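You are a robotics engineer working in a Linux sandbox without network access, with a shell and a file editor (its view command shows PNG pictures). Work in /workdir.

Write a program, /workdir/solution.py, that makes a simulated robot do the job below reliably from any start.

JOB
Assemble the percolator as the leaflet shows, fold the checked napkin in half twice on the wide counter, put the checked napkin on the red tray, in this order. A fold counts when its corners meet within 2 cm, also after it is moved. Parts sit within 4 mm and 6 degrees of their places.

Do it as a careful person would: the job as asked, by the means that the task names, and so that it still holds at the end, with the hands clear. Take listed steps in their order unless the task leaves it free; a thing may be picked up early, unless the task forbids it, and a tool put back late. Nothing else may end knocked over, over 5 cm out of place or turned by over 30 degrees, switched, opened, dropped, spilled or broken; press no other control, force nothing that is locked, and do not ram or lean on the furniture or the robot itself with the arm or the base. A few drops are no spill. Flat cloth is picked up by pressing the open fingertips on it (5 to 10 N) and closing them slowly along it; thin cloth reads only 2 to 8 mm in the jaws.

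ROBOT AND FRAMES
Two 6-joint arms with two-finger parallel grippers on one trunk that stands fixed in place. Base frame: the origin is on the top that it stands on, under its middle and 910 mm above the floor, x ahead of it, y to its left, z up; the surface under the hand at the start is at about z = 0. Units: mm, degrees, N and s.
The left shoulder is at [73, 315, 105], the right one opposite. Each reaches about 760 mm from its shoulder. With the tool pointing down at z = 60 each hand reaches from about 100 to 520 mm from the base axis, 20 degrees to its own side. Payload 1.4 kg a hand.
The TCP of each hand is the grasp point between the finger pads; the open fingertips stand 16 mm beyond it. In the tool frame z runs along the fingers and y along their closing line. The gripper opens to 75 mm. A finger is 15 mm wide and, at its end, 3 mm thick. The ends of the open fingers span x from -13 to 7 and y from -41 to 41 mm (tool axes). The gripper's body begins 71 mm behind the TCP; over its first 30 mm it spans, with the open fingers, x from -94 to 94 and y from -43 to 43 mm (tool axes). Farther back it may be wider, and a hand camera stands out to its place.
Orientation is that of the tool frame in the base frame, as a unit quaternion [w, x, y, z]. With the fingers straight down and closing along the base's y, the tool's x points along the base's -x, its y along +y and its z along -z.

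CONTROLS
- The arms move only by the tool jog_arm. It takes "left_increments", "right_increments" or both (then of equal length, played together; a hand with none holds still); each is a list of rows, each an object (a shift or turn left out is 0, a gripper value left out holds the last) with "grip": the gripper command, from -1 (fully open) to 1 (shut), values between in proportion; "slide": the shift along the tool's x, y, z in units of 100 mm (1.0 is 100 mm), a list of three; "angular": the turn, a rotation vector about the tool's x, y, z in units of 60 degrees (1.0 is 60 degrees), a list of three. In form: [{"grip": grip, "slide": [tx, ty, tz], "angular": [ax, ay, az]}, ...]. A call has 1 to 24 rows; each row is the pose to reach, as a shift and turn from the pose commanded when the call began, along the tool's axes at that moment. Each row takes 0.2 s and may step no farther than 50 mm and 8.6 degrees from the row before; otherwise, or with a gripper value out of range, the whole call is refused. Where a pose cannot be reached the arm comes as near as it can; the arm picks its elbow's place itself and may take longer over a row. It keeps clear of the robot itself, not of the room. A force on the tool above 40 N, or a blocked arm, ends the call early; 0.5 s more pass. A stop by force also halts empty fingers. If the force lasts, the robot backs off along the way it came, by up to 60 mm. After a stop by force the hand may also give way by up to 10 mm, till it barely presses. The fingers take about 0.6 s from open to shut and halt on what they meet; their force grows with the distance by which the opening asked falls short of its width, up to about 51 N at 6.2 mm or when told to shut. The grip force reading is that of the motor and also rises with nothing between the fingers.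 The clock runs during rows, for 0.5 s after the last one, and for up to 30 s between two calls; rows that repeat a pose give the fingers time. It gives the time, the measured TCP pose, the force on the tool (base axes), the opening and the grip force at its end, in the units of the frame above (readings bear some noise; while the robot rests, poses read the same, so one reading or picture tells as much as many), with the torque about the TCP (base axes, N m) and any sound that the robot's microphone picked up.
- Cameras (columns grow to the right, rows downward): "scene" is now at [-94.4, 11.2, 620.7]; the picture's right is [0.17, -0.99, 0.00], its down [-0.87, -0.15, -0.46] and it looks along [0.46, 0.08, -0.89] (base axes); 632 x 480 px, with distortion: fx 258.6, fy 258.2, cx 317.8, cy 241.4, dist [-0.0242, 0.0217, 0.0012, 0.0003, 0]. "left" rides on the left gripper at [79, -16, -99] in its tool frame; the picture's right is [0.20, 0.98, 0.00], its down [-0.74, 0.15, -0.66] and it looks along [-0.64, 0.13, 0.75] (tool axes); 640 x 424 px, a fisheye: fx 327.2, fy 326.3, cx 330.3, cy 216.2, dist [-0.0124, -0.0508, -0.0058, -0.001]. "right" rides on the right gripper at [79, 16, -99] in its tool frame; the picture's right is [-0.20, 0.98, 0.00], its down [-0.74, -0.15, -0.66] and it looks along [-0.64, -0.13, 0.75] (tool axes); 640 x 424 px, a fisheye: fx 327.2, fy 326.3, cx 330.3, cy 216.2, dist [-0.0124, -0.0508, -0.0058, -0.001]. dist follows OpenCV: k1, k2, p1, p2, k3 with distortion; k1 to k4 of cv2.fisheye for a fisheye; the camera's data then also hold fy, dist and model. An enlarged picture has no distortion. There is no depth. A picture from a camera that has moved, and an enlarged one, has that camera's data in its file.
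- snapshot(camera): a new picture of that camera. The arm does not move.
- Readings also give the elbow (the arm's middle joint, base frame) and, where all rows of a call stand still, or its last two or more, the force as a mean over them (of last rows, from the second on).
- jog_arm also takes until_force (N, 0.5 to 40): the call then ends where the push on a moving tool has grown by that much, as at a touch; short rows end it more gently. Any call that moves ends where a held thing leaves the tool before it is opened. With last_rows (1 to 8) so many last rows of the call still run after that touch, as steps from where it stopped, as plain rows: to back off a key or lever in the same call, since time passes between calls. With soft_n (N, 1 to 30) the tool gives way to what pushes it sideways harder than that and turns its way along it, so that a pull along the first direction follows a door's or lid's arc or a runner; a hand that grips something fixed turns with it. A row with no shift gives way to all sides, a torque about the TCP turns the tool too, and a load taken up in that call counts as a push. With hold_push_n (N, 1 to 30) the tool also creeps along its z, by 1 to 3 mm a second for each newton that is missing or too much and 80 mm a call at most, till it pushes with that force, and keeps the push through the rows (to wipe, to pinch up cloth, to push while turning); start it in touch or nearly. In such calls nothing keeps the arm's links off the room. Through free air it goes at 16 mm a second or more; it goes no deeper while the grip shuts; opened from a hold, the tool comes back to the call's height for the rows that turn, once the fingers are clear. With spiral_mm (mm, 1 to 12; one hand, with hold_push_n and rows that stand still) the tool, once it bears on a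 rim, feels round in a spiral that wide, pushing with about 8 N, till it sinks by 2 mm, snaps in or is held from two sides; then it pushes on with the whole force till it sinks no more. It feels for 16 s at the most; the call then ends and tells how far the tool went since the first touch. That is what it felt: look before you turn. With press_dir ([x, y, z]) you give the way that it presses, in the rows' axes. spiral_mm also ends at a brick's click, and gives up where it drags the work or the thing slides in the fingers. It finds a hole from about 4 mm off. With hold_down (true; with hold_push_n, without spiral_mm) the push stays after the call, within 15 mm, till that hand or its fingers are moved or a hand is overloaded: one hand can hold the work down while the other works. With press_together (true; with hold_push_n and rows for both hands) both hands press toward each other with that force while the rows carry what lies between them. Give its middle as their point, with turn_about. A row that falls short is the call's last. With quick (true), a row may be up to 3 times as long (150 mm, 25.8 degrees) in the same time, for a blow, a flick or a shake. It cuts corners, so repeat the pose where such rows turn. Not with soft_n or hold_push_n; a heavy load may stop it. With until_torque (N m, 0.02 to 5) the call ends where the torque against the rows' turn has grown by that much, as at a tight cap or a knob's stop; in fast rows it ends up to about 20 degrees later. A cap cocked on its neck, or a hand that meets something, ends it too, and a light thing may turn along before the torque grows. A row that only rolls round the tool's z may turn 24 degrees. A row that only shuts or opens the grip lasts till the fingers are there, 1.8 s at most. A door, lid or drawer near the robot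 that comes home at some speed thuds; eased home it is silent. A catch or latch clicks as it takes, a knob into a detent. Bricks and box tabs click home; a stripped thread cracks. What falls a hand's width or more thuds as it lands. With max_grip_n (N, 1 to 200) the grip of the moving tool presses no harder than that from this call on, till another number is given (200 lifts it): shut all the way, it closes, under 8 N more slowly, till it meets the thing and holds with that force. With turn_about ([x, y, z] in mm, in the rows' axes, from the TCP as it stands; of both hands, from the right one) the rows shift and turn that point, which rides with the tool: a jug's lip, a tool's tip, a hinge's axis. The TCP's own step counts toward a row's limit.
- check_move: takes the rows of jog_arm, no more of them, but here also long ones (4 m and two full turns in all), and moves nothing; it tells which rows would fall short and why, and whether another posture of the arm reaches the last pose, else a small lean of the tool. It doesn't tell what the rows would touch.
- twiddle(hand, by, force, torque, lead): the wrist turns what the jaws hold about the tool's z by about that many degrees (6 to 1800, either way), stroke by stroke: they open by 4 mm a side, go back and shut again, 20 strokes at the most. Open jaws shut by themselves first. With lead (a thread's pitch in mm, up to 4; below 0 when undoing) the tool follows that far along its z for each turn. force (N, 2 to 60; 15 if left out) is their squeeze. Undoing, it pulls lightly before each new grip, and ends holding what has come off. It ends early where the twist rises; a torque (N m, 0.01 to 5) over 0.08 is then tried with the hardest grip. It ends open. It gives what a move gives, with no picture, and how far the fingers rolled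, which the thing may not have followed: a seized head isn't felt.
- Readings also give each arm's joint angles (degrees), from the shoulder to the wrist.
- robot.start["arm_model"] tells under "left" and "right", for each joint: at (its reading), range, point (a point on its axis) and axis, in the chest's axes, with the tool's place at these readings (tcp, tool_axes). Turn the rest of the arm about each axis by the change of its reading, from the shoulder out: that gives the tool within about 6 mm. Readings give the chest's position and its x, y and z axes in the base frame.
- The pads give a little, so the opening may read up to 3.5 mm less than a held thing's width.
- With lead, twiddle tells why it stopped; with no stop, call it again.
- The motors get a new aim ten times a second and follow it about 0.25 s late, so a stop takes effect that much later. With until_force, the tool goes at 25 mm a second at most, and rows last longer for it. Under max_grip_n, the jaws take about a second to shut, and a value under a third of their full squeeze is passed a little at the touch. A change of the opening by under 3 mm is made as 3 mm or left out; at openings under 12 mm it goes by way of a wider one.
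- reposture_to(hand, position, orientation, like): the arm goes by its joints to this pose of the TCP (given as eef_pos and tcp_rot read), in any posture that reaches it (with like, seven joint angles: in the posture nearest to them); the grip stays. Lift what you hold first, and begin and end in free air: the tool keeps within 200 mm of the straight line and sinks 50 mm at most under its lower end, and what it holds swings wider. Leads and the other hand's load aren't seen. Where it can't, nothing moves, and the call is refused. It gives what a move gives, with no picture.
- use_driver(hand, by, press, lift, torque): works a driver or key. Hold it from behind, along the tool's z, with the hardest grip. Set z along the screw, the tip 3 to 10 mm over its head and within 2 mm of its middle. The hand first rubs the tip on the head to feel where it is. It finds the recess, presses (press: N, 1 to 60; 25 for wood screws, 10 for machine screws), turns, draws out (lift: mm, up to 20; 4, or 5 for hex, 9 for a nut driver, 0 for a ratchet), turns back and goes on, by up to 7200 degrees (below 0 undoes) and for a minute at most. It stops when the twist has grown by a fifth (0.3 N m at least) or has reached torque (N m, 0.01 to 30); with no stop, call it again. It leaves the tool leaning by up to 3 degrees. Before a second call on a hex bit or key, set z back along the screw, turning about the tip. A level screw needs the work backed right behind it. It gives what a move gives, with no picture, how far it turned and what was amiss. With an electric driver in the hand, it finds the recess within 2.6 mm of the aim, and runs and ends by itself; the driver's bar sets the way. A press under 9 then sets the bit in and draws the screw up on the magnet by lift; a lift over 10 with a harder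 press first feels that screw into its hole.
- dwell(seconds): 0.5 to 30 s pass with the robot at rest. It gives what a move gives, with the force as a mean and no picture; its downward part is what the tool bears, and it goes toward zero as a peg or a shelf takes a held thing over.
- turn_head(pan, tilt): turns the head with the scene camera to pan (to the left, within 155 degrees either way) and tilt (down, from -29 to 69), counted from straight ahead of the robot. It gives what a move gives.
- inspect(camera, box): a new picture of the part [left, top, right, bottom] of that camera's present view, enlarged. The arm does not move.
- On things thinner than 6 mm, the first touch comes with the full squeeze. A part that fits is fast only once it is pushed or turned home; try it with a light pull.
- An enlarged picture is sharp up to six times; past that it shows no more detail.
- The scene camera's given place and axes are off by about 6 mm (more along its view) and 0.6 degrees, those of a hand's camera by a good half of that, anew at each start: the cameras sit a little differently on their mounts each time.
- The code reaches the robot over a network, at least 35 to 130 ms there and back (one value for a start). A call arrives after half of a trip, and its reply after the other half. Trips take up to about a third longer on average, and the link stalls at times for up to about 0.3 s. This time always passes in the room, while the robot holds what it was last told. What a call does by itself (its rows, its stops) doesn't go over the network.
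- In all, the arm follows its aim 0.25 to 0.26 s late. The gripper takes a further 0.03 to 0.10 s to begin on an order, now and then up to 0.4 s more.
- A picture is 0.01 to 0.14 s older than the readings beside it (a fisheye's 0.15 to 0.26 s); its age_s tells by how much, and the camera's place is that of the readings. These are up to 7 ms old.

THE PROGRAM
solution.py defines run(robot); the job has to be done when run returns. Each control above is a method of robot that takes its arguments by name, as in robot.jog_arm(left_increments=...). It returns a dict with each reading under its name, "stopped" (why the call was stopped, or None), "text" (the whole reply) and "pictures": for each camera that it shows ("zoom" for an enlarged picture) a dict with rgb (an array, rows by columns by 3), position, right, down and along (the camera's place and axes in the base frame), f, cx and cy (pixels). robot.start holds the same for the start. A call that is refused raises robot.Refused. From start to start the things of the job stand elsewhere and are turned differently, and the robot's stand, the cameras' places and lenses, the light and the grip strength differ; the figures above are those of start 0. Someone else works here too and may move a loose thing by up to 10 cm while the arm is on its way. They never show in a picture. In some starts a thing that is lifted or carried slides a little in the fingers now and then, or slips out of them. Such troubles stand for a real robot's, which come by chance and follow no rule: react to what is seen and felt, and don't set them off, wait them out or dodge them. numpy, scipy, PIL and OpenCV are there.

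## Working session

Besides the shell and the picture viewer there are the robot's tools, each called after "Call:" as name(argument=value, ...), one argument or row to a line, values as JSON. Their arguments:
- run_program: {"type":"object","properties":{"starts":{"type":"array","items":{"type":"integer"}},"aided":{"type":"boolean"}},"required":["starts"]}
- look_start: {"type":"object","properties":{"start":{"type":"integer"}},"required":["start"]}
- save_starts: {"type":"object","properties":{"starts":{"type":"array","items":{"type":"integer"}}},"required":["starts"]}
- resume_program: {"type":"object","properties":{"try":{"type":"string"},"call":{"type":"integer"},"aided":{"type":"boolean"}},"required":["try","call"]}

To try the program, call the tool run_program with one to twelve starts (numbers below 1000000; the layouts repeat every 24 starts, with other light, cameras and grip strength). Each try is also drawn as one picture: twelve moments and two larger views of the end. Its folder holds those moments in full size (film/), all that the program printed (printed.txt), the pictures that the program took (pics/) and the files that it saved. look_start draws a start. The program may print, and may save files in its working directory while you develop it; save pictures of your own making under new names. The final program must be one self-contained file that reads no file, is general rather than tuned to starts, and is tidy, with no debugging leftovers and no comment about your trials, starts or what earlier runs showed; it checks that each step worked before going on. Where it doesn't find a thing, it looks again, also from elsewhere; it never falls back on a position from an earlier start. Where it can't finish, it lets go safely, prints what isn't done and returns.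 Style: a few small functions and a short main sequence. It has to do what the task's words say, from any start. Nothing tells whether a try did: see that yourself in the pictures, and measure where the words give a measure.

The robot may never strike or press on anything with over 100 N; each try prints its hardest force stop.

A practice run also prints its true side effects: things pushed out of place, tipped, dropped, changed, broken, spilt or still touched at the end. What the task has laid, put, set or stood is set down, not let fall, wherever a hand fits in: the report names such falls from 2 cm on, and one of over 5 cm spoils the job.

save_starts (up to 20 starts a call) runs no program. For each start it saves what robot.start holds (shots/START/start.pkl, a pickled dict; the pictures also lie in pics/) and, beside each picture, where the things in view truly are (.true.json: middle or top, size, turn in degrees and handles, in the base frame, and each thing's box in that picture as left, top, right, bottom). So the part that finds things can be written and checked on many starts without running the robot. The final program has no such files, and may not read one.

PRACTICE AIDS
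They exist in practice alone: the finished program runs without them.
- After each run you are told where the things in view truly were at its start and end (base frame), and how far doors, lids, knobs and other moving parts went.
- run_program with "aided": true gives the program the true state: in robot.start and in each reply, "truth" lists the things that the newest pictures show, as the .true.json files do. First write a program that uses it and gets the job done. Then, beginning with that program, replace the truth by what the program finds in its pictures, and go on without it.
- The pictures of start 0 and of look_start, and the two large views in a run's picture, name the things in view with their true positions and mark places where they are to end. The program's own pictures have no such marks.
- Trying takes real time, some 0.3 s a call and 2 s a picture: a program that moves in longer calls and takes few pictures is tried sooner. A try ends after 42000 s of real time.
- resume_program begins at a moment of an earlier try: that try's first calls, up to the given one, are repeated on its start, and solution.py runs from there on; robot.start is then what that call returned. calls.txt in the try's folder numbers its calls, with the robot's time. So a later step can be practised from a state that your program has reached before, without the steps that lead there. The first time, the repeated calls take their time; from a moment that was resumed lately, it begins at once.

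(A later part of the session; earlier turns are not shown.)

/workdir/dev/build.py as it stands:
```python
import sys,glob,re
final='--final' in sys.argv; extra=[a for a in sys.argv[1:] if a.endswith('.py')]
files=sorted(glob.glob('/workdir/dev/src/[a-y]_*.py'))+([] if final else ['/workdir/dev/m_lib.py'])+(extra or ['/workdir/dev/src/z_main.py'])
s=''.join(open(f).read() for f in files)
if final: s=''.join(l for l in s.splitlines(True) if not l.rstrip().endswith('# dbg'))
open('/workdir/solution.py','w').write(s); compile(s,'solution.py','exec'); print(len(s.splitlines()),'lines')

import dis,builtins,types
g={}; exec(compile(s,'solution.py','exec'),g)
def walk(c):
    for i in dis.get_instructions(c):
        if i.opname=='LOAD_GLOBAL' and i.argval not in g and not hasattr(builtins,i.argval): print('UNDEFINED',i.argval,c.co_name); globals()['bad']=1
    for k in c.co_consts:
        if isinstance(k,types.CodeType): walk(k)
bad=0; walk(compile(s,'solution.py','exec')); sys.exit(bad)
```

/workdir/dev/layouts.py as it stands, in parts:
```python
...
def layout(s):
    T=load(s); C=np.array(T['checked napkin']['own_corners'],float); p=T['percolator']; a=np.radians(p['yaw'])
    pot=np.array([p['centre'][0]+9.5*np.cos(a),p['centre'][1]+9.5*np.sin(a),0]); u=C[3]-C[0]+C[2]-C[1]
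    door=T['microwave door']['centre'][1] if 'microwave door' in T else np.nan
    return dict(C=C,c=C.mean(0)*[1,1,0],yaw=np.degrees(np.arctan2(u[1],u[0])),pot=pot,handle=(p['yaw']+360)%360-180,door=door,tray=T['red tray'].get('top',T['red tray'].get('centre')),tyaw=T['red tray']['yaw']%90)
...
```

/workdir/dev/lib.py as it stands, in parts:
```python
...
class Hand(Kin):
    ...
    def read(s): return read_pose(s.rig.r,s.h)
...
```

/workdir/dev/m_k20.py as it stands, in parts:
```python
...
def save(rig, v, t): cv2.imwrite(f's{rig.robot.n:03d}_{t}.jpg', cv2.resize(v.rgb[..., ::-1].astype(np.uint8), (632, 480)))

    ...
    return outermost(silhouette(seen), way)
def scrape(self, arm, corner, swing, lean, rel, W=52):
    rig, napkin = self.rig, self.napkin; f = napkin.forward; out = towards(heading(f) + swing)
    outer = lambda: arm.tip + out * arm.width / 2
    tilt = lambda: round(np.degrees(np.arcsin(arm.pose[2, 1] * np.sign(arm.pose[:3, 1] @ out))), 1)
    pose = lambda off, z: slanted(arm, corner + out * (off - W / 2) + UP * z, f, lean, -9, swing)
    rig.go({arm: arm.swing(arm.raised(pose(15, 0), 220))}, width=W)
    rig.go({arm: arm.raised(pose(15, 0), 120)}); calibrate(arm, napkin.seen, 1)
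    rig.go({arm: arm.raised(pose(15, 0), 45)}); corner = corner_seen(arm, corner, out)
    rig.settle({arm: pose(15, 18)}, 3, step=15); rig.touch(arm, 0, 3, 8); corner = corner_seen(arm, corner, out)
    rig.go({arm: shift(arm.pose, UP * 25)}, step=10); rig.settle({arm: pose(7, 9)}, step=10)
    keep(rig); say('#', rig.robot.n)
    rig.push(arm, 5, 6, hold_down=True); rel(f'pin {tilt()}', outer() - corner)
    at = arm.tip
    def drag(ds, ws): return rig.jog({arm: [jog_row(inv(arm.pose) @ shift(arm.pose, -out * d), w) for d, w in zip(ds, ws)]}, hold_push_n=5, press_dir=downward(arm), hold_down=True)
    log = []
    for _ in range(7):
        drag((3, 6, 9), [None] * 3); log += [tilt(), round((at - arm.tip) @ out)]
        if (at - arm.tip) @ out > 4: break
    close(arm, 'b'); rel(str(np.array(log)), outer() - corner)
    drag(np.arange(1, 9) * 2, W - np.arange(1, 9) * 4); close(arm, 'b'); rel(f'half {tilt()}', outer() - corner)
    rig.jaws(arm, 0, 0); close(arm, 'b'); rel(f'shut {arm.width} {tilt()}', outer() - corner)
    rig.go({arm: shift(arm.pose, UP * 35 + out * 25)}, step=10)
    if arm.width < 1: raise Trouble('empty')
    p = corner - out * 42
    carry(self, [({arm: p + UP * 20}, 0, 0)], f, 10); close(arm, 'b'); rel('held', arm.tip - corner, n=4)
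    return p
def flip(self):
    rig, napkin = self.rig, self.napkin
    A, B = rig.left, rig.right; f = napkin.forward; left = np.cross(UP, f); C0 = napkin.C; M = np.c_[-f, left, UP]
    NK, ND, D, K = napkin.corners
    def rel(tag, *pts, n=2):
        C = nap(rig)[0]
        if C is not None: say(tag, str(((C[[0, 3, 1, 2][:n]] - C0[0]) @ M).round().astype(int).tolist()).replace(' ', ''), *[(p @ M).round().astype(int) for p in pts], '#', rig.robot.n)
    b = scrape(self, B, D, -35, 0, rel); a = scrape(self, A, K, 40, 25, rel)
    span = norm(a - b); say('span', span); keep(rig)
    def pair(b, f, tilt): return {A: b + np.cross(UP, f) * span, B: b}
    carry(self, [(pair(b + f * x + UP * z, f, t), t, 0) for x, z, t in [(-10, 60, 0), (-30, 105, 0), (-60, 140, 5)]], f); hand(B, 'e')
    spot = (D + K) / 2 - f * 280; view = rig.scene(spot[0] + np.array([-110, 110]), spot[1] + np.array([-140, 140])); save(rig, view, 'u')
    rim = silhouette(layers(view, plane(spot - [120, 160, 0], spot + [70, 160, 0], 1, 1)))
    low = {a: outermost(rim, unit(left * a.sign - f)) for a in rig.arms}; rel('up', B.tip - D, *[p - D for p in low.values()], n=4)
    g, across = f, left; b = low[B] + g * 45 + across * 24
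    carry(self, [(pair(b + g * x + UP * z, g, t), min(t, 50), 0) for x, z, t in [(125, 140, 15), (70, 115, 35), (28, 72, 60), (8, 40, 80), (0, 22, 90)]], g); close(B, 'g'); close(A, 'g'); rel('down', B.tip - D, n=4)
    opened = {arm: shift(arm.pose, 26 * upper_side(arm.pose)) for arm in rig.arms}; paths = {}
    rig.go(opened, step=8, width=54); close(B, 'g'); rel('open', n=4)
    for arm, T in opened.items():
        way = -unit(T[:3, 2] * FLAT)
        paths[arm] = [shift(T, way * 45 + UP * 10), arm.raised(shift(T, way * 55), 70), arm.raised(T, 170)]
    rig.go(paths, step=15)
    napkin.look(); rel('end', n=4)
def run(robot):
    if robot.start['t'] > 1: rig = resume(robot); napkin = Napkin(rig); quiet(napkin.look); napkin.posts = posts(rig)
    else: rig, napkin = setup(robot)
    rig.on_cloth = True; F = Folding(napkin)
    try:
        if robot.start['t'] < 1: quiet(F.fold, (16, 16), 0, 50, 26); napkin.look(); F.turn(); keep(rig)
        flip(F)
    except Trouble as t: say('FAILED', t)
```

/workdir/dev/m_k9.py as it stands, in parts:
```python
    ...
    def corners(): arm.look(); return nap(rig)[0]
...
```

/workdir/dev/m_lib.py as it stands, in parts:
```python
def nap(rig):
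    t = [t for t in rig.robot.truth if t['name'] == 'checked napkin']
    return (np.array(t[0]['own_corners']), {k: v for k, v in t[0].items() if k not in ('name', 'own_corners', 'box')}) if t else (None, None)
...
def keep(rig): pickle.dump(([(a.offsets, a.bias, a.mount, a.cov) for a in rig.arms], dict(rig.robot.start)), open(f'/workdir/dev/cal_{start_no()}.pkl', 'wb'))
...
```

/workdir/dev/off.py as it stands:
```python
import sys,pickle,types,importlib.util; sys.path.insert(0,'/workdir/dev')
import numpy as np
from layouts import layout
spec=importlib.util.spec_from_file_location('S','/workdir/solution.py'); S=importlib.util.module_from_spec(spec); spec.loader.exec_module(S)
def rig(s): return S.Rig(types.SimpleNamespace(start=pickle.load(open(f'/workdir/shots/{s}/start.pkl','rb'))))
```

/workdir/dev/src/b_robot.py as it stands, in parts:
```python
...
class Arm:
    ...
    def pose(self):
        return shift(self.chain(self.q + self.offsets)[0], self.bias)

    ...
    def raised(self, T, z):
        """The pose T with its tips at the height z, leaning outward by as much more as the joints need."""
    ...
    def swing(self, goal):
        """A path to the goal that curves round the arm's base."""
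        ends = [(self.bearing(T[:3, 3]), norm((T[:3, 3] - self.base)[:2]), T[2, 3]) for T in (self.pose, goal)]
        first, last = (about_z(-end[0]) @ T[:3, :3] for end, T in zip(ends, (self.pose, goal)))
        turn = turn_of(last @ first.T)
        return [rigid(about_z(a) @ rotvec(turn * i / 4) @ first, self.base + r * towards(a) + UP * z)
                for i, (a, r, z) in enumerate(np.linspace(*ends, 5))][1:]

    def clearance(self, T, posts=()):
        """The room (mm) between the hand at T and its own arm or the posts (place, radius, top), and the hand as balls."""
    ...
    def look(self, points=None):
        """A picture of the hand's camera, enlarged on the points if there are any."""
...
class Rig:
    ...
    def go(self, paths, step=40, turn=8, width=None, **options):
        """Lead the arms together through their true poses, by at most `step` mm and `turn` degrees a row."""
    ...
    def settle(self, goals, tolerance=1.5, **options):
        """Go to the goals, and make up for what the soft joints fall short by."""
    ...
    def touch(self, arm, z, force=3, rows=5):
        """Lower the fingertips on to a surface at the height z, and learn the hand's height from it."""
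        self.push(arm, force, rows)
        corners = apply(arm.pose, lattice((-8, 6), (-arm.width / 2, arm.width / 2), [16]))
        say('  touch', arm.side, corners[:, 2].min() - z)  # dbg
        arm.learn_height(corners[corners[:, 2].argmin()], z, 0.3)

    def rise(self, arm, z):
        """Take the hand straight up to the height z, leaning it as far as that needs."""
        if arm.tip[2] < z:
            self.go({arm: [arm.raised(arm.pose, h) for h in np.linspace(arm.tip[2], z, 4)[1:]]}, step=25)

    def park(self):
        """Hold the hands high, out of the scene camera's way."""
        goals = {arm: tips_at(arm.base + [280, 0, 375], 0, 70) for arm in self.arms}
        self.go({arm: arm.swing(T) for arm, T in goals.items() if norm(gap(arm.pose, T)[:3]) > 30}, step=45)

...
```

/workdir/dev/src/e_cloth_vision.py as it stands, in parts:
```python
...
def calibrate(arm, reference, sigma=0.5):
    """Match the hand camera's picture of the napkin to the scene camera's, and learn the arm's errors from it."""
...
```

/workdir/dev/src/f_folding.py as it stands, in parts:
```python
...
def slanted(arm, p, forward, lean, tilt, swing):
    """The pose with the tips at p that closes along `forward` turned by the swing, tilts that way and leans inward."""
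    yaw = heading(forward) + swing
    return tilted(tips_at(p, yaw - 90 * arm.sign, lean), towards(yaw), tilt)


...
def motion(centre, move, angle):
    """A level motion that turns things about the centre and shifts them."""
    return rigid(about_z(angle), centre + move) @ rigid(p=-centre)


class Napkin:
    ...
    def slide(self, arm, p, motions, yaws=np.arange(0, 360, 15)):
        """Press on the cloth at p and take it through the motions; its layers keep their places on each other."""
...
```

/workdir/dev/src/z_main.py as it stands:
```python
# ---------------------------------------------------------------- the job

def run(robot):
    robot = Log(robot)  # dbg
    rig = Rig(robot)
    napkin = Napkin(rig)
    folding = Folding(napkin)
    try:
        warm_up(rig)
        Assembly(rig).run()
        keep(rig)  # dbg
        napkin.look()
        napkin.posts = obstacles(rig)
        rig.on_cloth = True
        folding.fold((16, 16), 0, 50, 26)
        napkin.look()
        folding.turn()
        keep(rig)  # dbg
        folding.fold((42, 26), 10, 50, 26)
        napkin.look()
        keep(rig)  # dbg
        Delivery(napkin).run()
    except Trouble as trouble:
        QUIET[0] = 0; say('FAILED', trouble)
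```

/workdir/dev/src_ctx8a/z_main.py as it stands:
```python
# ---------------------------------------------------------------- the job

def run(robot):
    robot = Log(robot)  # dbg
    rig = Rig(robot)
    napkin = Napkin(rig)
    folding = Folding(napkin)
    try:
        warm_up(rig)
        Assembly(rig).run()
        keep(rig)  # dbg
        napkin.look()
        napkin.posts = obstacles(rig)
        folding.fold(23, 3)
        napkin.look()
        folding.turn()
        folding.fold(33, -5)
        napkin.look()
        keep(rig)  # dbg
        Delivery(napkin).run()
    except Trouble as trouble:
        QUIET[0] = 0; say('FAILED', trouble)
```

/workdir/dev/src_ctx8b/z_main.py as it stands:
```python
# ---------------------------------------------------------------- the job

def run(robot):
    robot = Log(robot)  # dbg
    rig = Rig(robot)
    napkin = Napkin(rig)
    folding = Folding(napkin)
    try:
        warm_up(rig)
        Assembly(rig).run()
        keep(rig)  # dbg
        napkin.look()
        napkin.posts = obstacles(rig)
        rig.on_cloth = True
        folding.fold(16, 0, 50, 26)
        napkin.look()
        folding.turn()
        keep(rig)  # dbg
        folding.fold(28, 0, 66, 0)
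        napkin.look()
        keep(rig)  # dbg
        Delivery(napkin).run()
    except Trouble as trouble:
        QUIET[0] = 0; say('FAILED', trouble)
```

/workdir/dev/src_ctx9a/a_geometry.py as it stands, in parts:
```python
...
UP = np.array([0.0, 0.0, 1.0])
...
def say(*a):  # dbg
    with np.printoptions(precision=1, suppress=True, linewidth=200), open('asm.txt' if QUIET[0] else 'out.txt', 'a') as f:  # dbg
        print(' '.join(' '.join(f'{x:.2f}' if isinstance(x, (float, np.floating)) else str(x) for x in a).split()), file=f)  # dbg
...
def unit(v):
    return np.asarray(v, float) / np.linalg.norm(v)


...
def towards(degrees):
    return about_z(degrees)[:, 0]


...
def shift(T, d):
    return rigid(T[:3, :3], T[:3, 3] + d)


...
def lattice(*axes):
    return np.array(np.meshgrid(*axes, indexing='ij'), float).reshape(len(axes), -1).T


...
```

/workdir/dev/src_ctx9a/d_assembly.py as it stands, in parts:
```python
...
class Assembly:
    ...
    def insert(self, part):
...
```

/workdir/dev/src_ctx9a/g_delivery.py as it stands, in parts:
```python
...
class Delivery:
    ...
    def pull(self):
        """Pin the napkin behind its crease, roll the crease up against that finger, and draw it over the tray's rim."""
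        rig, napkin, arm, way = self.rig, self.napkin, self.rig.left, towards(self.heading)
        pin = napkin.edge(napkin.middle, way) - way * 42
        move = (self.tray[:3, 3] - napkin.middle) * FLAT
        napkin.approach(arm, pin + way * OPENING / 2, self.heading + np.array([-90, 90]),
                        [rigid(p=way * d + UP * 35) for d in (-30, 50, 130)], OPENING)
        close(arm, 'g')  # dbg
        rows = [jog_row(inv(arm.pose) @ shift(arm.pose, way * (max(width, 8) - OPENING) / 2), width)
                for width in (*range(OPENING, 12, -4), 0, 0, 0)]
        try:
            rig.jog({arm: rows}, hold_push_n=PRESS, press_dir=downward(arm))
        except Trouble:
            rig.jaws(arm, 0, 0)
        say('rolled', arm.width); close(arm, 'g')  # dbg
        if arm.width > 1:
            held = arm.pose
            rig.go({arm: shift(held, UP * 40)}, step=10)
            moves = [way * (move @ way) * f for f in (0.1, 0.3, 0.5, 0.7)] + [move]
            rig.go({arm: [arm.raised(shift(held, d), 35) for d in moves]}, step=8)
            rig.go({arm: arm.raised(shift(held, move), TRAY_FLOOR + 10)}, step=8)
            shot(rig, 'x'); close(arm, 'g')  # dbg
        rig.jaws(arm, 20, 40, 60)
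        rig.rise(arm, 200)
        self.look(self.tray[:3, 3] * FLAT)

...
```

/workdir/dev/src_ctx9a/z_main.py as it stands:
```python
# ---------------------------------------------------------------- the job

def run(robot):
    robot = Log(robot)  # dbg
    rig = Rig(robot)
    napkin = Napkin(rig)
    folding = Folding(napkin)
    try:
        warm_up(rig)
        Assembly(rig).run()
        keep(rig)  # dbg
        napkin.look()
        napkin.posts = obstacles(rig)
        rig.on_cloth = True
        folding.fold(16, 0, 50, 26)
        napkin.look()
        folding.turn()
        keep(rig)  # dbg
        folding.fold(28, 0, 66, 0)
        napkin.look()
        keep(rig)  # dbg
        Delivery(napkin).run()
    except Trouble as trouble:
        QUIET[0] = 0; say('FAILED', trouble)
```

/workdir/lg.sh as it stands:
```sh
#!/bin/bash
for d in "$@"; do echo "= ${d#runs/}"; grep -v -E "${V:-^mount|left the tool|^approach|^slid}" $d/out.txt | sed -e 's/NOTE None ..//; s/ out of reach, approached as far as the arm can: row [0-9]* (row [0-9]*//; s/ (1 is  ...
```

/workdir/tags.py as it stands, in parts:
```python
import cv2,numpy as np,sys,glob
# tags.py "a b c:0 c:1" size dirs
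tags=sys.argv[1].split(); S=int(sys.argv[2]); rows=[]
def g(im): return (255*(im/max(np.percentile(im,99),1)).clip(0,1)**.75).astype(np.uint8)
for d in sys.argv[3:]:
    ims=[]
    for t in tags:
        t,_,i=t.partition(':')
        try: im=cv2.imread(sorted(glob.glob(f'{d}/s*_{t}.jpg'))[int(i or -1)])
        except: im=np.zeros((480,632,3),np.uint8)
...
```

View /workdir/pics/m.png

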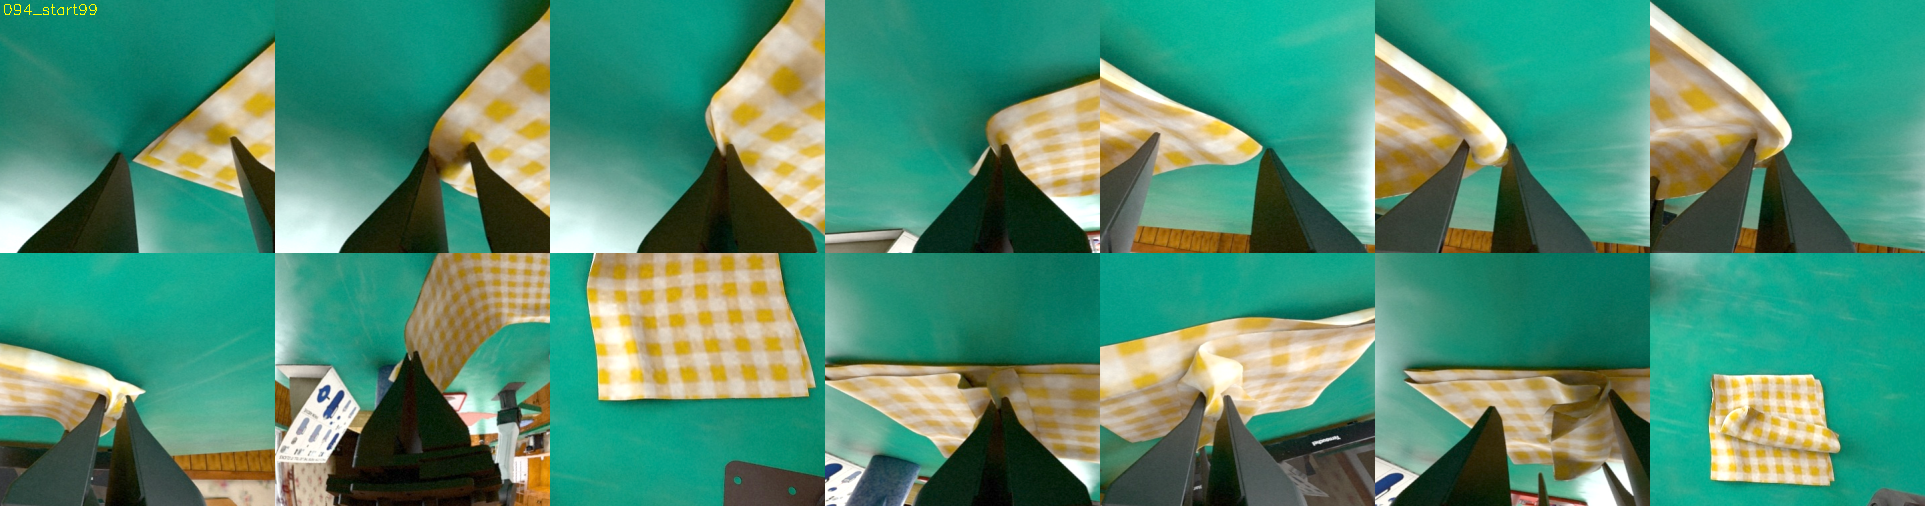

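```bash
cd /workdir && python3 - <<'E'
s=open('dev/m_k20.py').read()
s=s.replace('rel, W=52','rel, W=39').replace('pose(7, 9)','pose(5, 8)').replace('drag(np.arange(1, 9) * 2, W - np.arange(1, 9) * 4)','drag(np.arange(1, 7) * 1.5, W - np.arange(1, 7) * 4)')
s=s.replace('p = corner - out * 42','p = corner - out * 30').replace('g * 45 + across * 24','g * 30 + across * 19').replace("26 * upper_side","20 * upper_side").replace('width=54','width=42').replace('way * 45 + UP','way * 32 + UP').replace('way * 55','way * 42')
s=s.replace("@ out > 4: break","@ out > 3: break")
open('dev/m_k20.py','w').write(s)
E
python3 dev/build.py dev/m_k20.py
```

```text
1498 lines
```

Call:
resume_program(
  try="087_start99",
  call=95,
  aided=true,
)

```text
start 99: the program ran to its end; ended at 211 s after 65 calls; force stops 0; side effects: none; picture: runs/095_start99/film.png
truly, at the start (base frame, mm): percolator middle [441.0, 120.0, 58.0], turned -131.0 degrees; pump stem middle [281.0, 349.0, 56.0], turned -178.0 degrees; coffee strainer middle [407.0, 349.0, 22.0], turned -178.0 degrees; spreader disc middle [402.0, 480.0, 10.0], turned -178.0 degrees; percolator lid middle [278.0, 467.0, 24.0], turned -178.0 degrees; checked napkin middle [392.0, -166.0, 0.0], its own corners [[164.0, -63.0, 1.0], [288.0, -384.0, 1.0], [609.0, -266.0, 1.0], [486.0, 54.0, 1.0]], 100% lying open; wide counter top [400.0, 70.0, 0.0], turned -90.0 degrees; red tray top [339.0, 412.0, 4.0], turned -178.0 degrees; red tray middle [339.0, 412.0, 6.0], turned -178.0 degrees; microwave door middle [481.0, -493.0, 144.0], turned to 0.0 degrees (shut 0.0, open 100.0); microwave time dial middle [236.0, -468.0, 149.0], turned to 0.0 degrees (shut 0.0, open 330.0); microwave stop button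 middle [258.0, -477.0, 47.0], slid to -0.0 (shut 0.0, open 2.0); microwave start button middle [214.0, -477.0, 47.0], slid to -0.0 (shut 0.0, open 2.0); orange t-shirt middle [195.0, 794.0, 2.0], its own corners (two of the hem, then the upper outer ends) [[362.0, 1025.0, 2.0], [29.0, 1025.0, 2.0], [-57.0, 679.0, 3.0], [447.0, 679.0, 3.0]], the middle of its top edge [195.0, 591.0, 2.0], 100% lying open; microwave turntable middle [472.0, -663.0, 49.0], turned to 0.0 degrees (shut 0.0, open 90.0)
truly, at the end (base frame, mm): percolator middle [441.0, 120.0, 58.0], turned -131.0 degrees; pump stem middle [281.0, 349.0, 56.0], turned -178.0 degrees; coffee strainer middle [407.0, 349.0, 22.0], turned -178.0 degrees; spreader disc middle [402.0, 480.0, 10.0], turned -178.0 degrees; percolator lid middle [278.0, 467.0, 24.0], turned -178.0 degrees; checked napkin middle [236.0, -162.0, 4.0], its own corners [[186.0, -250.0, 5.0], [169.0, -256.0, 1.0], [168.0, -257.0, 2.0], [180.0, -247.0, 12.0]], 27% lying open; wide counter top [400.0, 70.0, 0.0], turned -90.0 degrees; red tray top [339.0, 412.0, 4.0], turned -178.0 degrees; microwave time dial middle [236.0, -468.0, 149.0], turned to 0.0 degrees (shut 0.0, open 330.0); microwave door middle [481.0, -493.0, 144.0], turned to 0.0 degrees (shut 0.0, open 100.0); microwave stop button middle [258.0, -477.0, 47.0], slid to -0.0 (shut 0.0, open 2.0); microwave start button middle [214.0, -477.0, 47.0], slid to -0.0 (shut 0.0, open 2.0); red tray middle [339.0, 412.0, 6.0], turned -178.0 degrees; glass dish middle [425.0, -678.0, 296.0], turned 180.0 degrees
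truly, parts that move: microwave door turns from 0 (shut) to 100 (open) degrees: 0 at the start, 0 to 0 on the way, 0 at the end; microwave time dial turns from 0 (shut) to 330 (open) degrees: 0 at the start, 0 to 0 on the way, 0 at the end; microwave stop button slides from 0 (shut) to 2 (open) mm: -0 at the start, -0 to -0 on the way, -0 at the end; microwave start button slides from 0 (shut) to 2 (open) mm: -0 at the start, -0 to -0 on the way, -0 at the end; microwave turntable turns from 0 (shut) to 90 (open) degrees: 0 at the start, 0 to 0 on the way, 0 at the end
```

```bash
cd /workdir && ./lg.sh runs/095*; python3 tags.py "b:0 b:1 b:2 b:3 b:4 b:5 b:6 b:7 e:0 u:0 g:0 g:1 g:2 look" 275 runs/095*
```

```text
= 095_start99
touch right 5.47
# 14
pin -8.7 [[0,0,0],[10,3,1]] [-4 0 3] # 15
[-6.9 0. -5.4 1. -3.5 2. -2.6 6. ] [[4,3,2],[12,5,2]] [0 5 2] # 20
half -5.0 [[29,27,7],[33,22,4]] [28 28 2] # 22
shut 2.7 -6.3 [[40,32,8],[41,30,5]] [38 34 2] # 24
held [[27,16,26],[27,14,22],[333,-12,0],[336,-13,1]] [25 18 19] # 28
touch left 4.94
# 38
pin -9.1 [[27,16,26],[27,14,22]] [-3 4 7] # 39
[-8. 1. -6.6 1. -5.4 3. ] [[27,16,26],[27,14,22]] [-1 1 5] # 43
half -6.4 [[27,16,26],[27,14,22]] [ 19 -22 4] # 45
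shut 4.2 -7.5 [[27,16,26],[27,14,22]] [ 25 -30 5] # 47
held [[27,16,26],[27,14,22],[320,-5,0],[322,-6,1]] [ 23 -19 19] # 51
span 135.15
up [[89,18,144],[88,16,141],[297,1,0],[298,0,1]] [ 87 22 141] [315 166 0] [300 1 0] # 55
down [[270,15,17],[269,13,14],[294,3,0],[296,2,1]] [270 19 22] # 60
open [[275,7,11],[273,4,18],[295,-1,0],[296,-1,1]] # 62
look [ 248. -164.] 10 [174. 165.] gaps 18 20 10 2 18 19 [[11,1],[-7,-2],[-8,-3],[5,5]] z 27 # 65
end [[278,4,4],[284,8,11],[296,0,0],[297,-1,1]] # 65
```

View /workdir/pics/m.png

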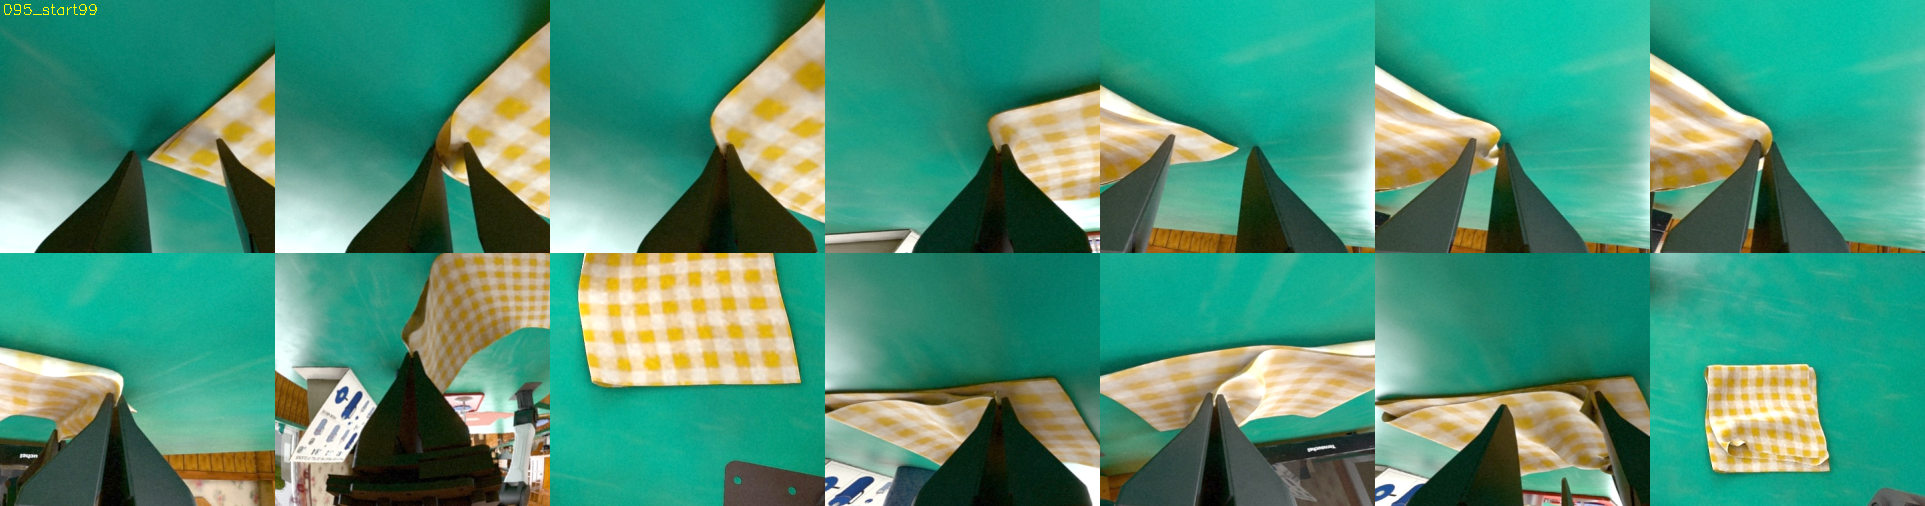

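```bash
cd /workdir && python3 - <<'E'
import cv2,glob,numpy as np
d=glob.glob('runs/095*')[0]
a=cv2.imread(sorted(glob.glob(d+'/s*look.jpg'))[-1])[190:370,140:377]
g=sorted(glob.glob(d+'/s*_g.jpg'))
cv2.imwrite('pics/m.png',np.hstack([cv2.resize(a,(632,480),interpolation=cv2.INTER_CUBIC),cv2.imread(g[0]),cv2.imread(g[2])]))
E
```

```text
(no output)
```

View /workdir/pics/m.png

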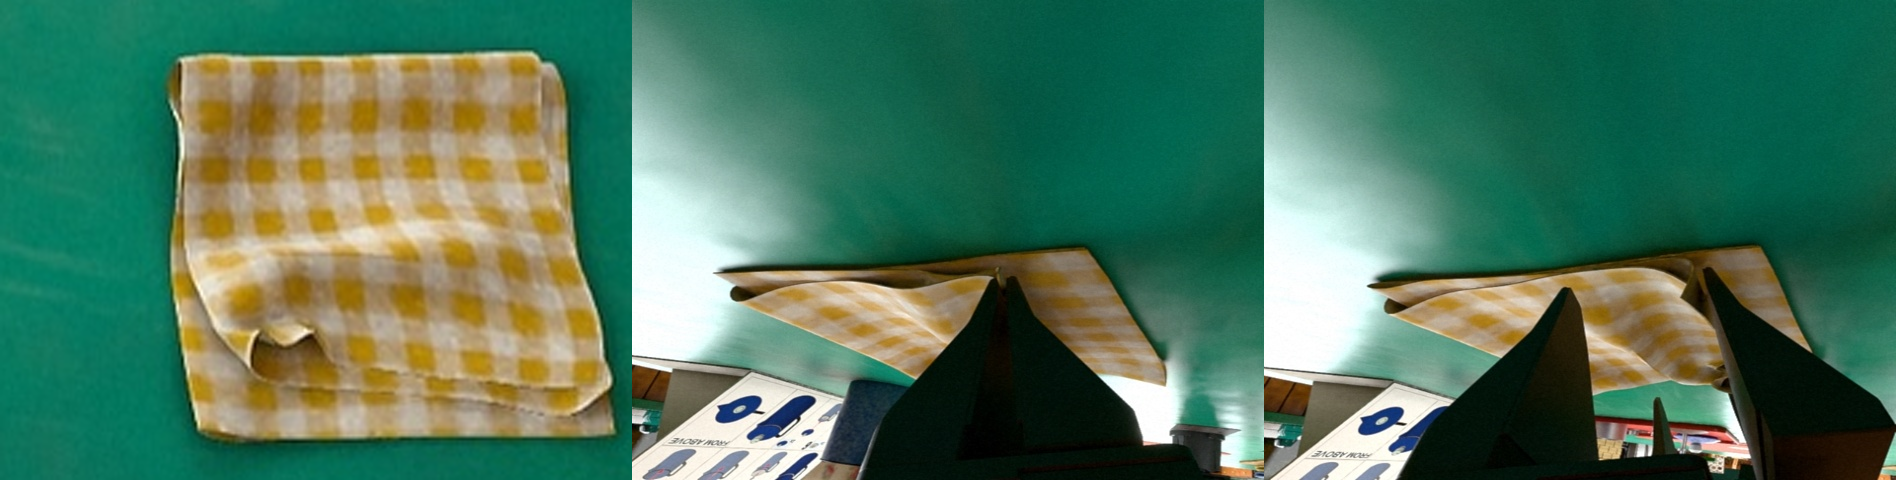

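```bash
cd /workdir && python3 - <<'E'
s=open('dev/m_k20.py').read()
head=s[:s.index('def flip(self):')]
open('dev/m_k21.py','w').write(head+'''def flip(self):
    rig, napkin = self.rig, self.napkin
    A, B = rig.left, rig.right; f = napkin.forward; left = np.cross(UP, f); C0 = napkin.C; M = np.c_[-f, left, UP]
    K, D = napkin.corners[:2]
    def rel(tag, *pts, n=4):
        C = nap(rig)[0]
        if C is not None: say(tag, str(((C[[0, 3, 1, 2][:n]] - C0[1]) @ M).round().astype(int).tolist()).replace(' ', ''), *[(p @ M).round().astype(int) for p in pts], '#', rig.robot.n)
    def zoom(arm, p): save(rig, arm.look(p + lattice((-35, 35), (-35, 35), (0, 20))), 'z')
    for arm, c, z in ((B, D + f * 15 + left * 10, 6), (A, K + f * 45 - left * 45, 12)):
        T = slanted(arm, c + UP * 35 - left * arm.sign * 30, f, 45, 20, 0)
        rig.go({arm: arm.swing(arm.raised(T, 180))}, width=70); rig.go({arm: arm.raised(T, 100)}); napkin.seen is None or calibrate(arm, napkin.seen, 3); rig.go({arm: T}); zoom(arm, c); rel('seen')
        out = unit(-f + left * arm.sign * .7)
        T = slanted(arm, c - out * 30 + UP * 40, f, 20, 15, 0)
        rig.settle({arm: T}, width=0); rig.touch(arm, 4, 1, 14); rig.go({arm: shift(arm.pose, UP * 25)}); T = shift(T, UP * (z - 40)); rig.settle({arm: T}, 1)
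        rig.go({arm: shift(T, out * 60)}, step=5); rel('z', arm.tip - c)
        rig.go({arm: [shift(T, out * 60 + UP * 40), slanted(arm, c + UP * 40 - left * arm.sign * 30, f, 45, 20, 0)]}, width=70); zoom(arm, c); rel('brushed')
        rig.rise(arm, 180); rig.park()
    napkin.look(); rel('end')
'''+s[s.index('def run(robot):'):])
E
python3 dev/build.py dev/m_k21.py
```

```text
1493 lines
```

Call:
resume_program(
  try="095_start99",
  call=160,
  aided=true,
)

```text
start 99: the program ran to its end; ended at 212 s after 3 calls; force stops 0; side effects: none; picture: runs/096_start99/film.png
truly, at the start (base frame, mm): percolator middle [441.0, 120.0, 58.0], turned -131.0 degrees; pump stem middle [281.0, 349.0, 56.0], turned -178.0 degrees; coffee strainer middle [407.0, 349.0, 22.0], turned -178.0 degrees; spreader disc middle [402.0, 480.0, 10.0], turned -178.0 degrees; percolator lid middle [278.0, 467.0, 24.0], turned -178.0 degrees; checked napkin middle [392.0, -166.0, 0.0], its own corners [[164.0, -63.0, 1.0], [288.0, -384.0, 1.0], [609.0, -266.0, 1.0], [486.0, 54.0, 1.0]], 100% lying open; wide counter top [400.0, 70.0, 0.0], turned -90.0 degrees; red tray top [339.0, 412.0, 4.0], turned -178.0 degrees; red tray middle [339.0, 412.0, 6.0], turned -178.0 degrees; microwave door middle [481.0, -493.0, 144.0], turned to 0.0 degrees (shut 0.0, open 100.0); microwave time dial middle [236.0, -468.0, 149.0], turned to 0.0 degrees (shut 0.0, open 330.0); microwave stop button middle [258.0, -477.0, 47.0], slid to -0.0 (shut 0.0, open 2.0); microwave start button middle [214.0, -477.0, 47.0], slid to -0.0 (shut 0.0, open 2.0); orange t-shirt middle [195.0, 794.0, 2.0], its own corners (two of the hem, then the upper outer ends) [[362.0, 1025.0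, 2.0], [29.0, 1025.0, 2.0], [-57.0, 679.0, 3.0], [447.0, 679.0, 3.0]], the middle of its top edge [195.0, 591.0, 2.0], 100% lying open; microwave turntable middle [472.0, -663.0, 49.0], turned to 0.0 degrees (shut 0.0, open 90.0)
truly, at the end (base frame, mm): percolator middle [441.0, 120.0, 58.0], turned -131.0 degrees; pump stem middle [281.0, 349.0, 56.0], turned -178.0 degrees; coffee strainer middle [407.0, 349.0, 22.0], turned -178.0 degrees; spreader disc middle [402.0, 480.0, 10.0], turned -178.0 degrees; percolator lid middle [278.0, 467.0, 24.0], turned -178.0 degrees; checked napkin middle [236.0, -162.0, 4.0], its own corners [[186.0, -250.0, 5.0], [169.0, -256.0, 1.0], [168.0, -257.0, 2.0], [180.0, -247.0, 12.0]], 27% lying open; wide counter top [400.0, 70.0, 0.0], turned -90.0 degrees; red tray top [339.0, 412.0, 4.0], turned -178.0 degrees; microwave time dial middle [236.0, -468.0, 149.0], turned to 0.0 degrees (shut 0.0, open 330.0); microwave door middle [481.0, -493.0, 144.0], turned to 0.0 degrees (shut 0.0, open 100.0); microwave stop button middle [258.0, -477.0, 47.0], slid to -0.0 (shut 0.0, open 2.0); microwave start button middle [214.0, -477.0, 47.0], slid to -0.0 (shut 0.0, open 2.0); red tray middle [339.0, 412.0, 6.0], turned -178.0 degrees; glass dish middle [425.0, -678.0, 296.0], turned 180.0 degrees
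truly, parts that move: microwave door turns from 0 (shut) to 100 (open) degrees: 0 at the start, 0 to 0 on the way, 0 at the end; microwave time dial turns from 0 (shut) to 330 (open) degrees: 0 at the start, 0 to 0 on the way, 0 at the end; microwave stop button slides from 0 (shut) to 2 (open) mm: -0 at the start, -0 to -0 on the way, -0 at the end; microwave start button slides from 0 (shut) to 2 (open) mm: -0 at the start, -0 to -0 on the way, -0 at the end; microwave turntable turns from 0 (shut) to 90 (open) degrees: 0 at the start, 0 to 0 on the way, 0 at the end
```

```bash
cd /workdir && ./lg.sh runs/096*; python3 tags.py "z:0 z:1 z:2 z:3 look" 380 runs/096*
```

```text
= 096_start99
FAILED the right hand cannot reach [ 187. -217. 180.]
```

```bash
cd /workdir && python3 - <<'E'
s=open('dev/m_k21.py').read()
s=s.replace("for arm, c, z in ((B, D + f * 15 + left * 10, 6), (A, K + f * 45 - left * 45, 12)):","for arm, c, z in ((B, D + f * 15 + left * 10, 6), (A, K + f * 45 - left * 45, 12)):")
s=s.replace("    A, B = rig.left, rig.right; f = napkin.forward;","    napkin.slide(rig.right, napkin.middle + [35, 0, 0], [motion(napkin.middle, np.array([120, 10, 0]) * k, 0) for k in np.linspace(.15, 1, 7)]); napkin.look(); keep(rig)\n    A, B = rig.left, rig.right; f = napkin.forward;")
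open('dev/m_k21.py','w').write(s)
E
python3 dev/build.py dev/m_k21.py
```

```text
1494 lines
```

Call:
resume_program(
  try="095_start99",
  call=160,
  aided=true,
)

```text
start 99: the program ran to its end; ended at 297 s after 67 calls; force stops 0; side effects: none; picture: runs/097_start99/film.png
truly, at the start (base frame, mm): percolator middle [441.0, 120.0, 58.0], turned -131.0 degrees; pump stem middle [281.0, 349.0, 56.0], turned -178.0 degrees; coffee strainer middle [407.0, 349.0, 22.0], turned -178.0 degrees; spreader disc middle [402.0, 480.0, 10.0], turned -178.0 degrees; percolator lid middle [278.0, 467.0, 24.0], turned -178.0 degrees; checked napkin middle [392.0, -166.0, 0.0], its own corners [[164.0, -63.0, 1.0], [288.0, -384.0, 1.0], [609.0, -266.0, 1.0], [486.0, 54.0, 1.0]], 100% lying open; wide counter top [400.0, 70.0, 0.0], turned -90.0 degrees; red tray top [339.0, 412.0, 4.0], turned -178.0 degrees; red tray middle [339.0, 412.0, 6.0], turned -178.0 degrees; microwave door middle [481.0, -493.0, 144.0], turned to 0.0 degrees (shut 0.0, open 100.0); microwave time dial middle [236.0, -468.0, 149.0], turned to 0.0 degrees (shut 0.0, open 330.0); microwave stop button middle [258.0, -477.0, 47.0], slid to -0.0 (shut 0.0, open 2.0); microwave start button middle [214.0, -477.0, 47.0], slid to -0.0 (shut 0.0, open 2.0); orange t-shirt middle [195.0, 794.0, 2.0], its own corners (two of the hem, then the upper outer ends) [[362.0, 1025.0, 2.0], [29.0, 1025.0, 2.0], [-57.0, 679.0, 3.0], [447.0, 679.0, 3.0]], the middle of its top edge [195.0, 591.0, 2.0], 100% lying open; microwave turntable middle [472.0, -663.0, 49.0], turned to 0.0 degrees (shut 0.0, open 90.0)
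truly, at the end (base frame, mm): percolator middle [441.0, 120.0, 58.0], turned -131.0 degrees; pump stem middle [281.0, 349.0, 56.0], turned -178.0 degrees; coffee strainer middle [407.0, 349.0, 22.0], turned -178.0 degrees; spreader disc middle [402.0, 480.0, 10.0], turned -178.0 degrees; percolator lid middle [278.0, 467.0, 24.0], turned -178.0 degrees; checked napkin middle [363.0, -150.0, 3.0], its own corners [[313.0, -242.0, 6.0], [295.0, -244.0, 1.0], [294.0, -245.0, 2.0], [305.0, -236.0, 11.0]], 27% lying open; wide counter top [400.0, 70.0, 0.0], turned -90.0 degrees; red tray top [339.0, 412.0, 4.0], turned -178.0 degrees; microwave time dial middle [236.0, -468.0, 149.0], turned to 0.0 degrees (shut 0.0, open 330.0); microwave door middle [481.0, -493.0, 144.0], turned to 0.0 degrees (shut 0.0, open 100.0); microwave stop button middle [258.0, -477.0, 47.0], slid to -0.0 (shut 0.0, open 2.0); microwave start button middle [214.0, -477.0, 47.0], slid to -0.0 (shut 0.0, open 2.0); red tray middle [339.0, 412.0, 6.0], turned -178.0 degrees; glass dish middle [425.0, -678.0, 296.0], turned 180.0 degrees
truly, parts that move: microwave door turns from 0 (shut) to 100 (open) degrees: 0 at the start, 0 to 0 on the way, 0 at the end; microwave time dial turns from 0 (shut) to 330 (open) degrees: 0 at the start, 0 to 0 on the way, 0 at the end; microwave stop button slides from 0 (shut) to 2 (open) mm: -0 at the start, -0 to -0 on the way, -0 at the end; microwave start button slides from 0 (shut) to 2 (open) mm: -0 at the start, -0 to -0 on the way, -0 at the end; microwave turntable turns from 0 (shut) to 90 (open) degrees: 0 at the start, 0 to 0 on the way, 0 at the end
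```

```bash
cd /workdir && ./lg.sh runs/097*; python3 tags.py "z:0 z:1 z:2 z:3 look" 380 runs/097*
```

```text
= 097_start99
look [ 380. -151.] 9 [178. 160.] gaps 18 19 10 1 15 15 [[11,0],[-7,-2],[-8,-2],[3,4]] z 30 # 33
cal r [ 0. -1. 3. -1. 1. -1.] 0.46 0.96
seen [[-18,2,4],[-10,5,10],[0,0,0],[1,0,1]] # 38
touch right 15.46
z [[-18,2,4],[-10,5,10],[0,0,0],[1,0,1]] [ 22 -17 5] # 45
brushed [[-18,2,4],[-10,5,10],[0,0,0],[1,0,1]] # 47
seen [[-18,2,4],[-10,5,10],[0,0,0],[1,0,1]] # 54
touch left 0.46
z [[-18,2,4],[-10,5,10],[0,0,0],[1,0,1]] [22 17 12] # 62
brushed [[-18,-1,5],[-11,6,10],[0,0,0],[1,-1,1]] # 64
look [ 379. -151.] 9 [176. 163.] gaps 19 20 11 2 16 17 [[11,-2],[-7,-1],[-8,-2],[4,5]] z 30 # 67
end [[-18,-1,5],[-11,6,10],[0,0,0],[1,-1,1]] # 67
```

View /workdir/pics/m.png

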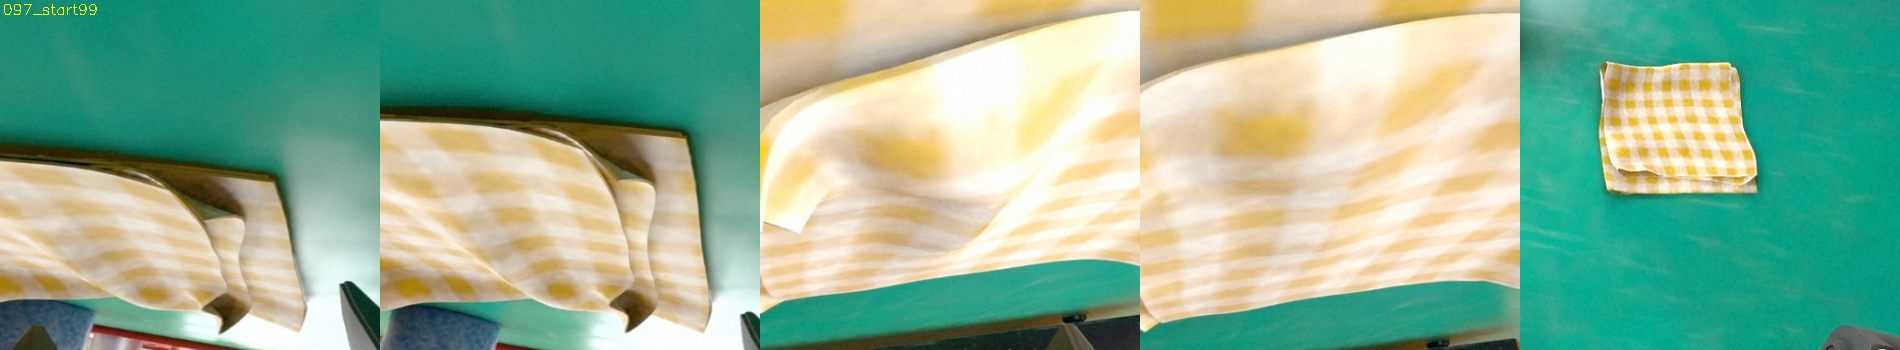

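```bash
cd /workdir && grep near runs/095*/asm.txt; cat dev/layouts.py | head -30; python3 - <<'E'
import sys; sys.path.insert(0,'dev')
from layouts import layout
import numpy as np
print(layout(0))
E
```

```text
near (1, 98, 66, 1, 71)
near (16, -63, 55, 4, 18)
near (18, -69, 72, 3, 19) (3, 89, 65, 3, 67)
near (2, -81, 56, 1, 22) (1, 99, 65, 1, 24)
near (2, -74, 56, 7, 68) (3, 80, 65, 6, 41)
near (2, -61, 53, 16, 118) (3, 64, 61, 17, 67)
near (1, -45, 42, 36, 29) (3, 44, 50, 35, 60)
near (20, -59, 31, 42, 17) (16, 38, 52, 35, 15)
near (29, -60, 56, 23, 16) (31, 61, 63, 19, 15)
near (32, -60, 56, 18, 16) (38, 61, 63, 13, 15)
import json,pickle,numpy as np,glob
def load(s):
    T={}
    for f in glob.glob(f'/workdir/shots/{s}/pics/000_*.true.json'):
        d=json.load(open(f)); d=d if isinstance(d,list) else d.get('things',d)
        for t in d: T.setdefault(t['name'],{}).update(t)
    return T
def layout(s):
    T=load(s); C=np.array(T['checked napkin']['own_corners'],float); p=T['percolator']; a=np.radians(p['yaw'])
    pot=np.array([p['centre'][0]+9.5*np.cos(a),p['centre'][1]+9.5*np.sin(a),0]); u=C[3]-C[0]+C[2]-C[1]
    door=T['microwave door']['centre'][1] if 'microwave door' in T else np.nan
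    return dict(C=C,c=C.mean(0)*[1,1,0],yaw=np.degrees(np.arctan2(u[1],u[0])),pot=pot,handle=(p['yaw']+360)%360-180,door=door,tray=T['red tray'].get('top',T['red tray'].get('centre')),tyaw=T['red tray']['yaw']%90)
if __name__=='__main__':
    for s in range(24):
        l=layout(s); ml=(l['C'][0]+l['C'][3])/2
        print(s,l['c'][:2].round(),round(l['yaw']),'pot',l['pot'][:2].round(),round(l['handle']),'door',l['door'],'tray',l['tray'][:2],round(l['tyaw']),'pot-midleft',(l['pot']-ml)[:2].round())
{'C': array([[ 238.,  -36.,    1.],
       [ 255., -379.,    1.],
       [ 597., -368.,    1.],
       [ 579.,  -26.,    1.]]), 'c': array([ 417.25, -202.25,    0.  ]), 'yaw': np.float64(1.761101652652042), 'pot': array([355.52314152, 108.6626865 ,   0.        ]), 'handle': -4.0, 'door': -493.0, 'tray': [307.0, 360.0, 4.0], 'tyaw': 32.0}
```

```bash
cd /workdir && cat >> dev/off.py <<'E'
def posts(l):
    pot=l['pot']; h=S.towards(l['handle'])
    return [(pot,44,118),(pot,10,150),(pot+65*h,15,110),(pot-50*h,10,118),(S.MAST,30,600),(np.array([330,l['door']+65-5000,0]),5000,300)]
E
cat > dev/t8.py <<'E'
from off import *
R=rig(3)
for s in range(24):
    l=layout(s); P=posts(l); best=[]
    for y in range(-290,-120,15):
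      for h in (-15,0,15):
        f=S.towards(h); left=np.cross(S.UP,f); far=np.array([465.,y,0]); out=[]
        for arm,opts in ((R.left,[(25,40),(25,25),(15,40)]),(R.right,[(0,-35),(-10,-35)])):
            c=far+left*85*arm.sign; r=[]
            for lean,sw in opts:
                o=S.towards(h+sw); r.append(min(arm.clearance(S.slanted(arm,c-o*d,f,lean,t,sw),P)[0] for d,t in ((5,-9),(45,-7))))
            out.append((round(max(r)),int(np.argmax(r))))
        best.append((min(out[0][0],out[1][0],30)-abs(h)*.2,y,h,out))
    b=max(best); b0=max(x for x in best if x[2]==0)
    print(s,l['c'][:2].round().astype(int),round(l['yaw']),'pot',l['pot'][:2].round().astype(int),round(l['handle']),int(l['door']),b[1:],b0[:2])
E
cd dev && python3 t8.py | tr -d ' ' | sed 's/np.float64//g'
```

```text
0[417-202]2pot[356109]-4-493(-185,0,[(33,0),(39,0)])(30.0,-185)
1[385-226]9pot[28050]178-543(-200,0,[(39,0),(39,0)])(30.0,-200)
2[408-265]-2pot[42262]-23-543(-200,15,[(50,0),(24,0)])(4.0,-200)
3[387-165]20pot[435113]49-493(-185,0,[(30,0),(39,0)])(30.0,-185)
4[370-198]4pot[401135]25-543(-170,0,[(40,0),(39,0)])(30.0,-170)
5[348-196]14pot[37796]12-493(-200,0,[(31,0),(35,0)])(30.0,-200)
6[396-142]1pot[405118]-146-493(-185,0,[(38,0),(39,0)])(30.0,-185)
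7[370-174]8pot[317105]7-493(-170,0,[(35,0),(39,0)])(30.0,-170)
8[325-191]11pot[32439]-5-543(-215,15,[(16,0),(24,0)])(-4.0,-200)
9[385-175]6pot[403114]-6-493(-185,0,[(34,0),(39,0)])(30.0,-185)
10[369-138]-5pot[364203]-174-443(-125,0,[(50,0),(35,0)])(30.0,-125)
11[366-176]8pot[41378]-175-493(-200,15,[(50,0),(24,0)])(16.0,-200)
12[354-244]1pot[43047]69-593(-200,15,[(38,0),(24,0)])(-16.0,-200)
13[422-167]-6pot[32991]-9-493(-200,0,[(41,0),(35,0)])(30.0,-200)
14[417-297]-5pot[43721]-86-593(-215,15,[(4,1),(24,0)])(-17.0,-200)
15[402-182]-12pot[42276]-2-493(-200,15,[(50,0),(24,0)])(17.0,-200)
16[318-230]0pot[41034]7-593(-215,15,[(34,0),(24,0)])(-27.0,-200)
17[410-177]10pot[345129]9-493(-170,0,[(41,0),(39,0)])(30.0,-170)
18[371-253]8pot[44867]-171-543(-200,15,[(50,0),(24,0)])(21.0,-200)
19[337-127]1pot[379105]-14-493(-200,0,[(40,0),(35,0)])(30.0,-200)
20[358-200]-10pot[380114]175-493(-185,0,[(34,0),(39,0)])(30.0,-185)
21[336-263]-3pot[33458]164-593(-215,15,[(34,0),(24,0)])(11.0,-200)
22[351-158]2pot[393100]22-493(-200,0,[(35,0),(35,0)])(30.0,-200)
23[396-142]1pot[34180]-1-493(-200,0,[(26,0),(35,0)])(26.0,-200)
```

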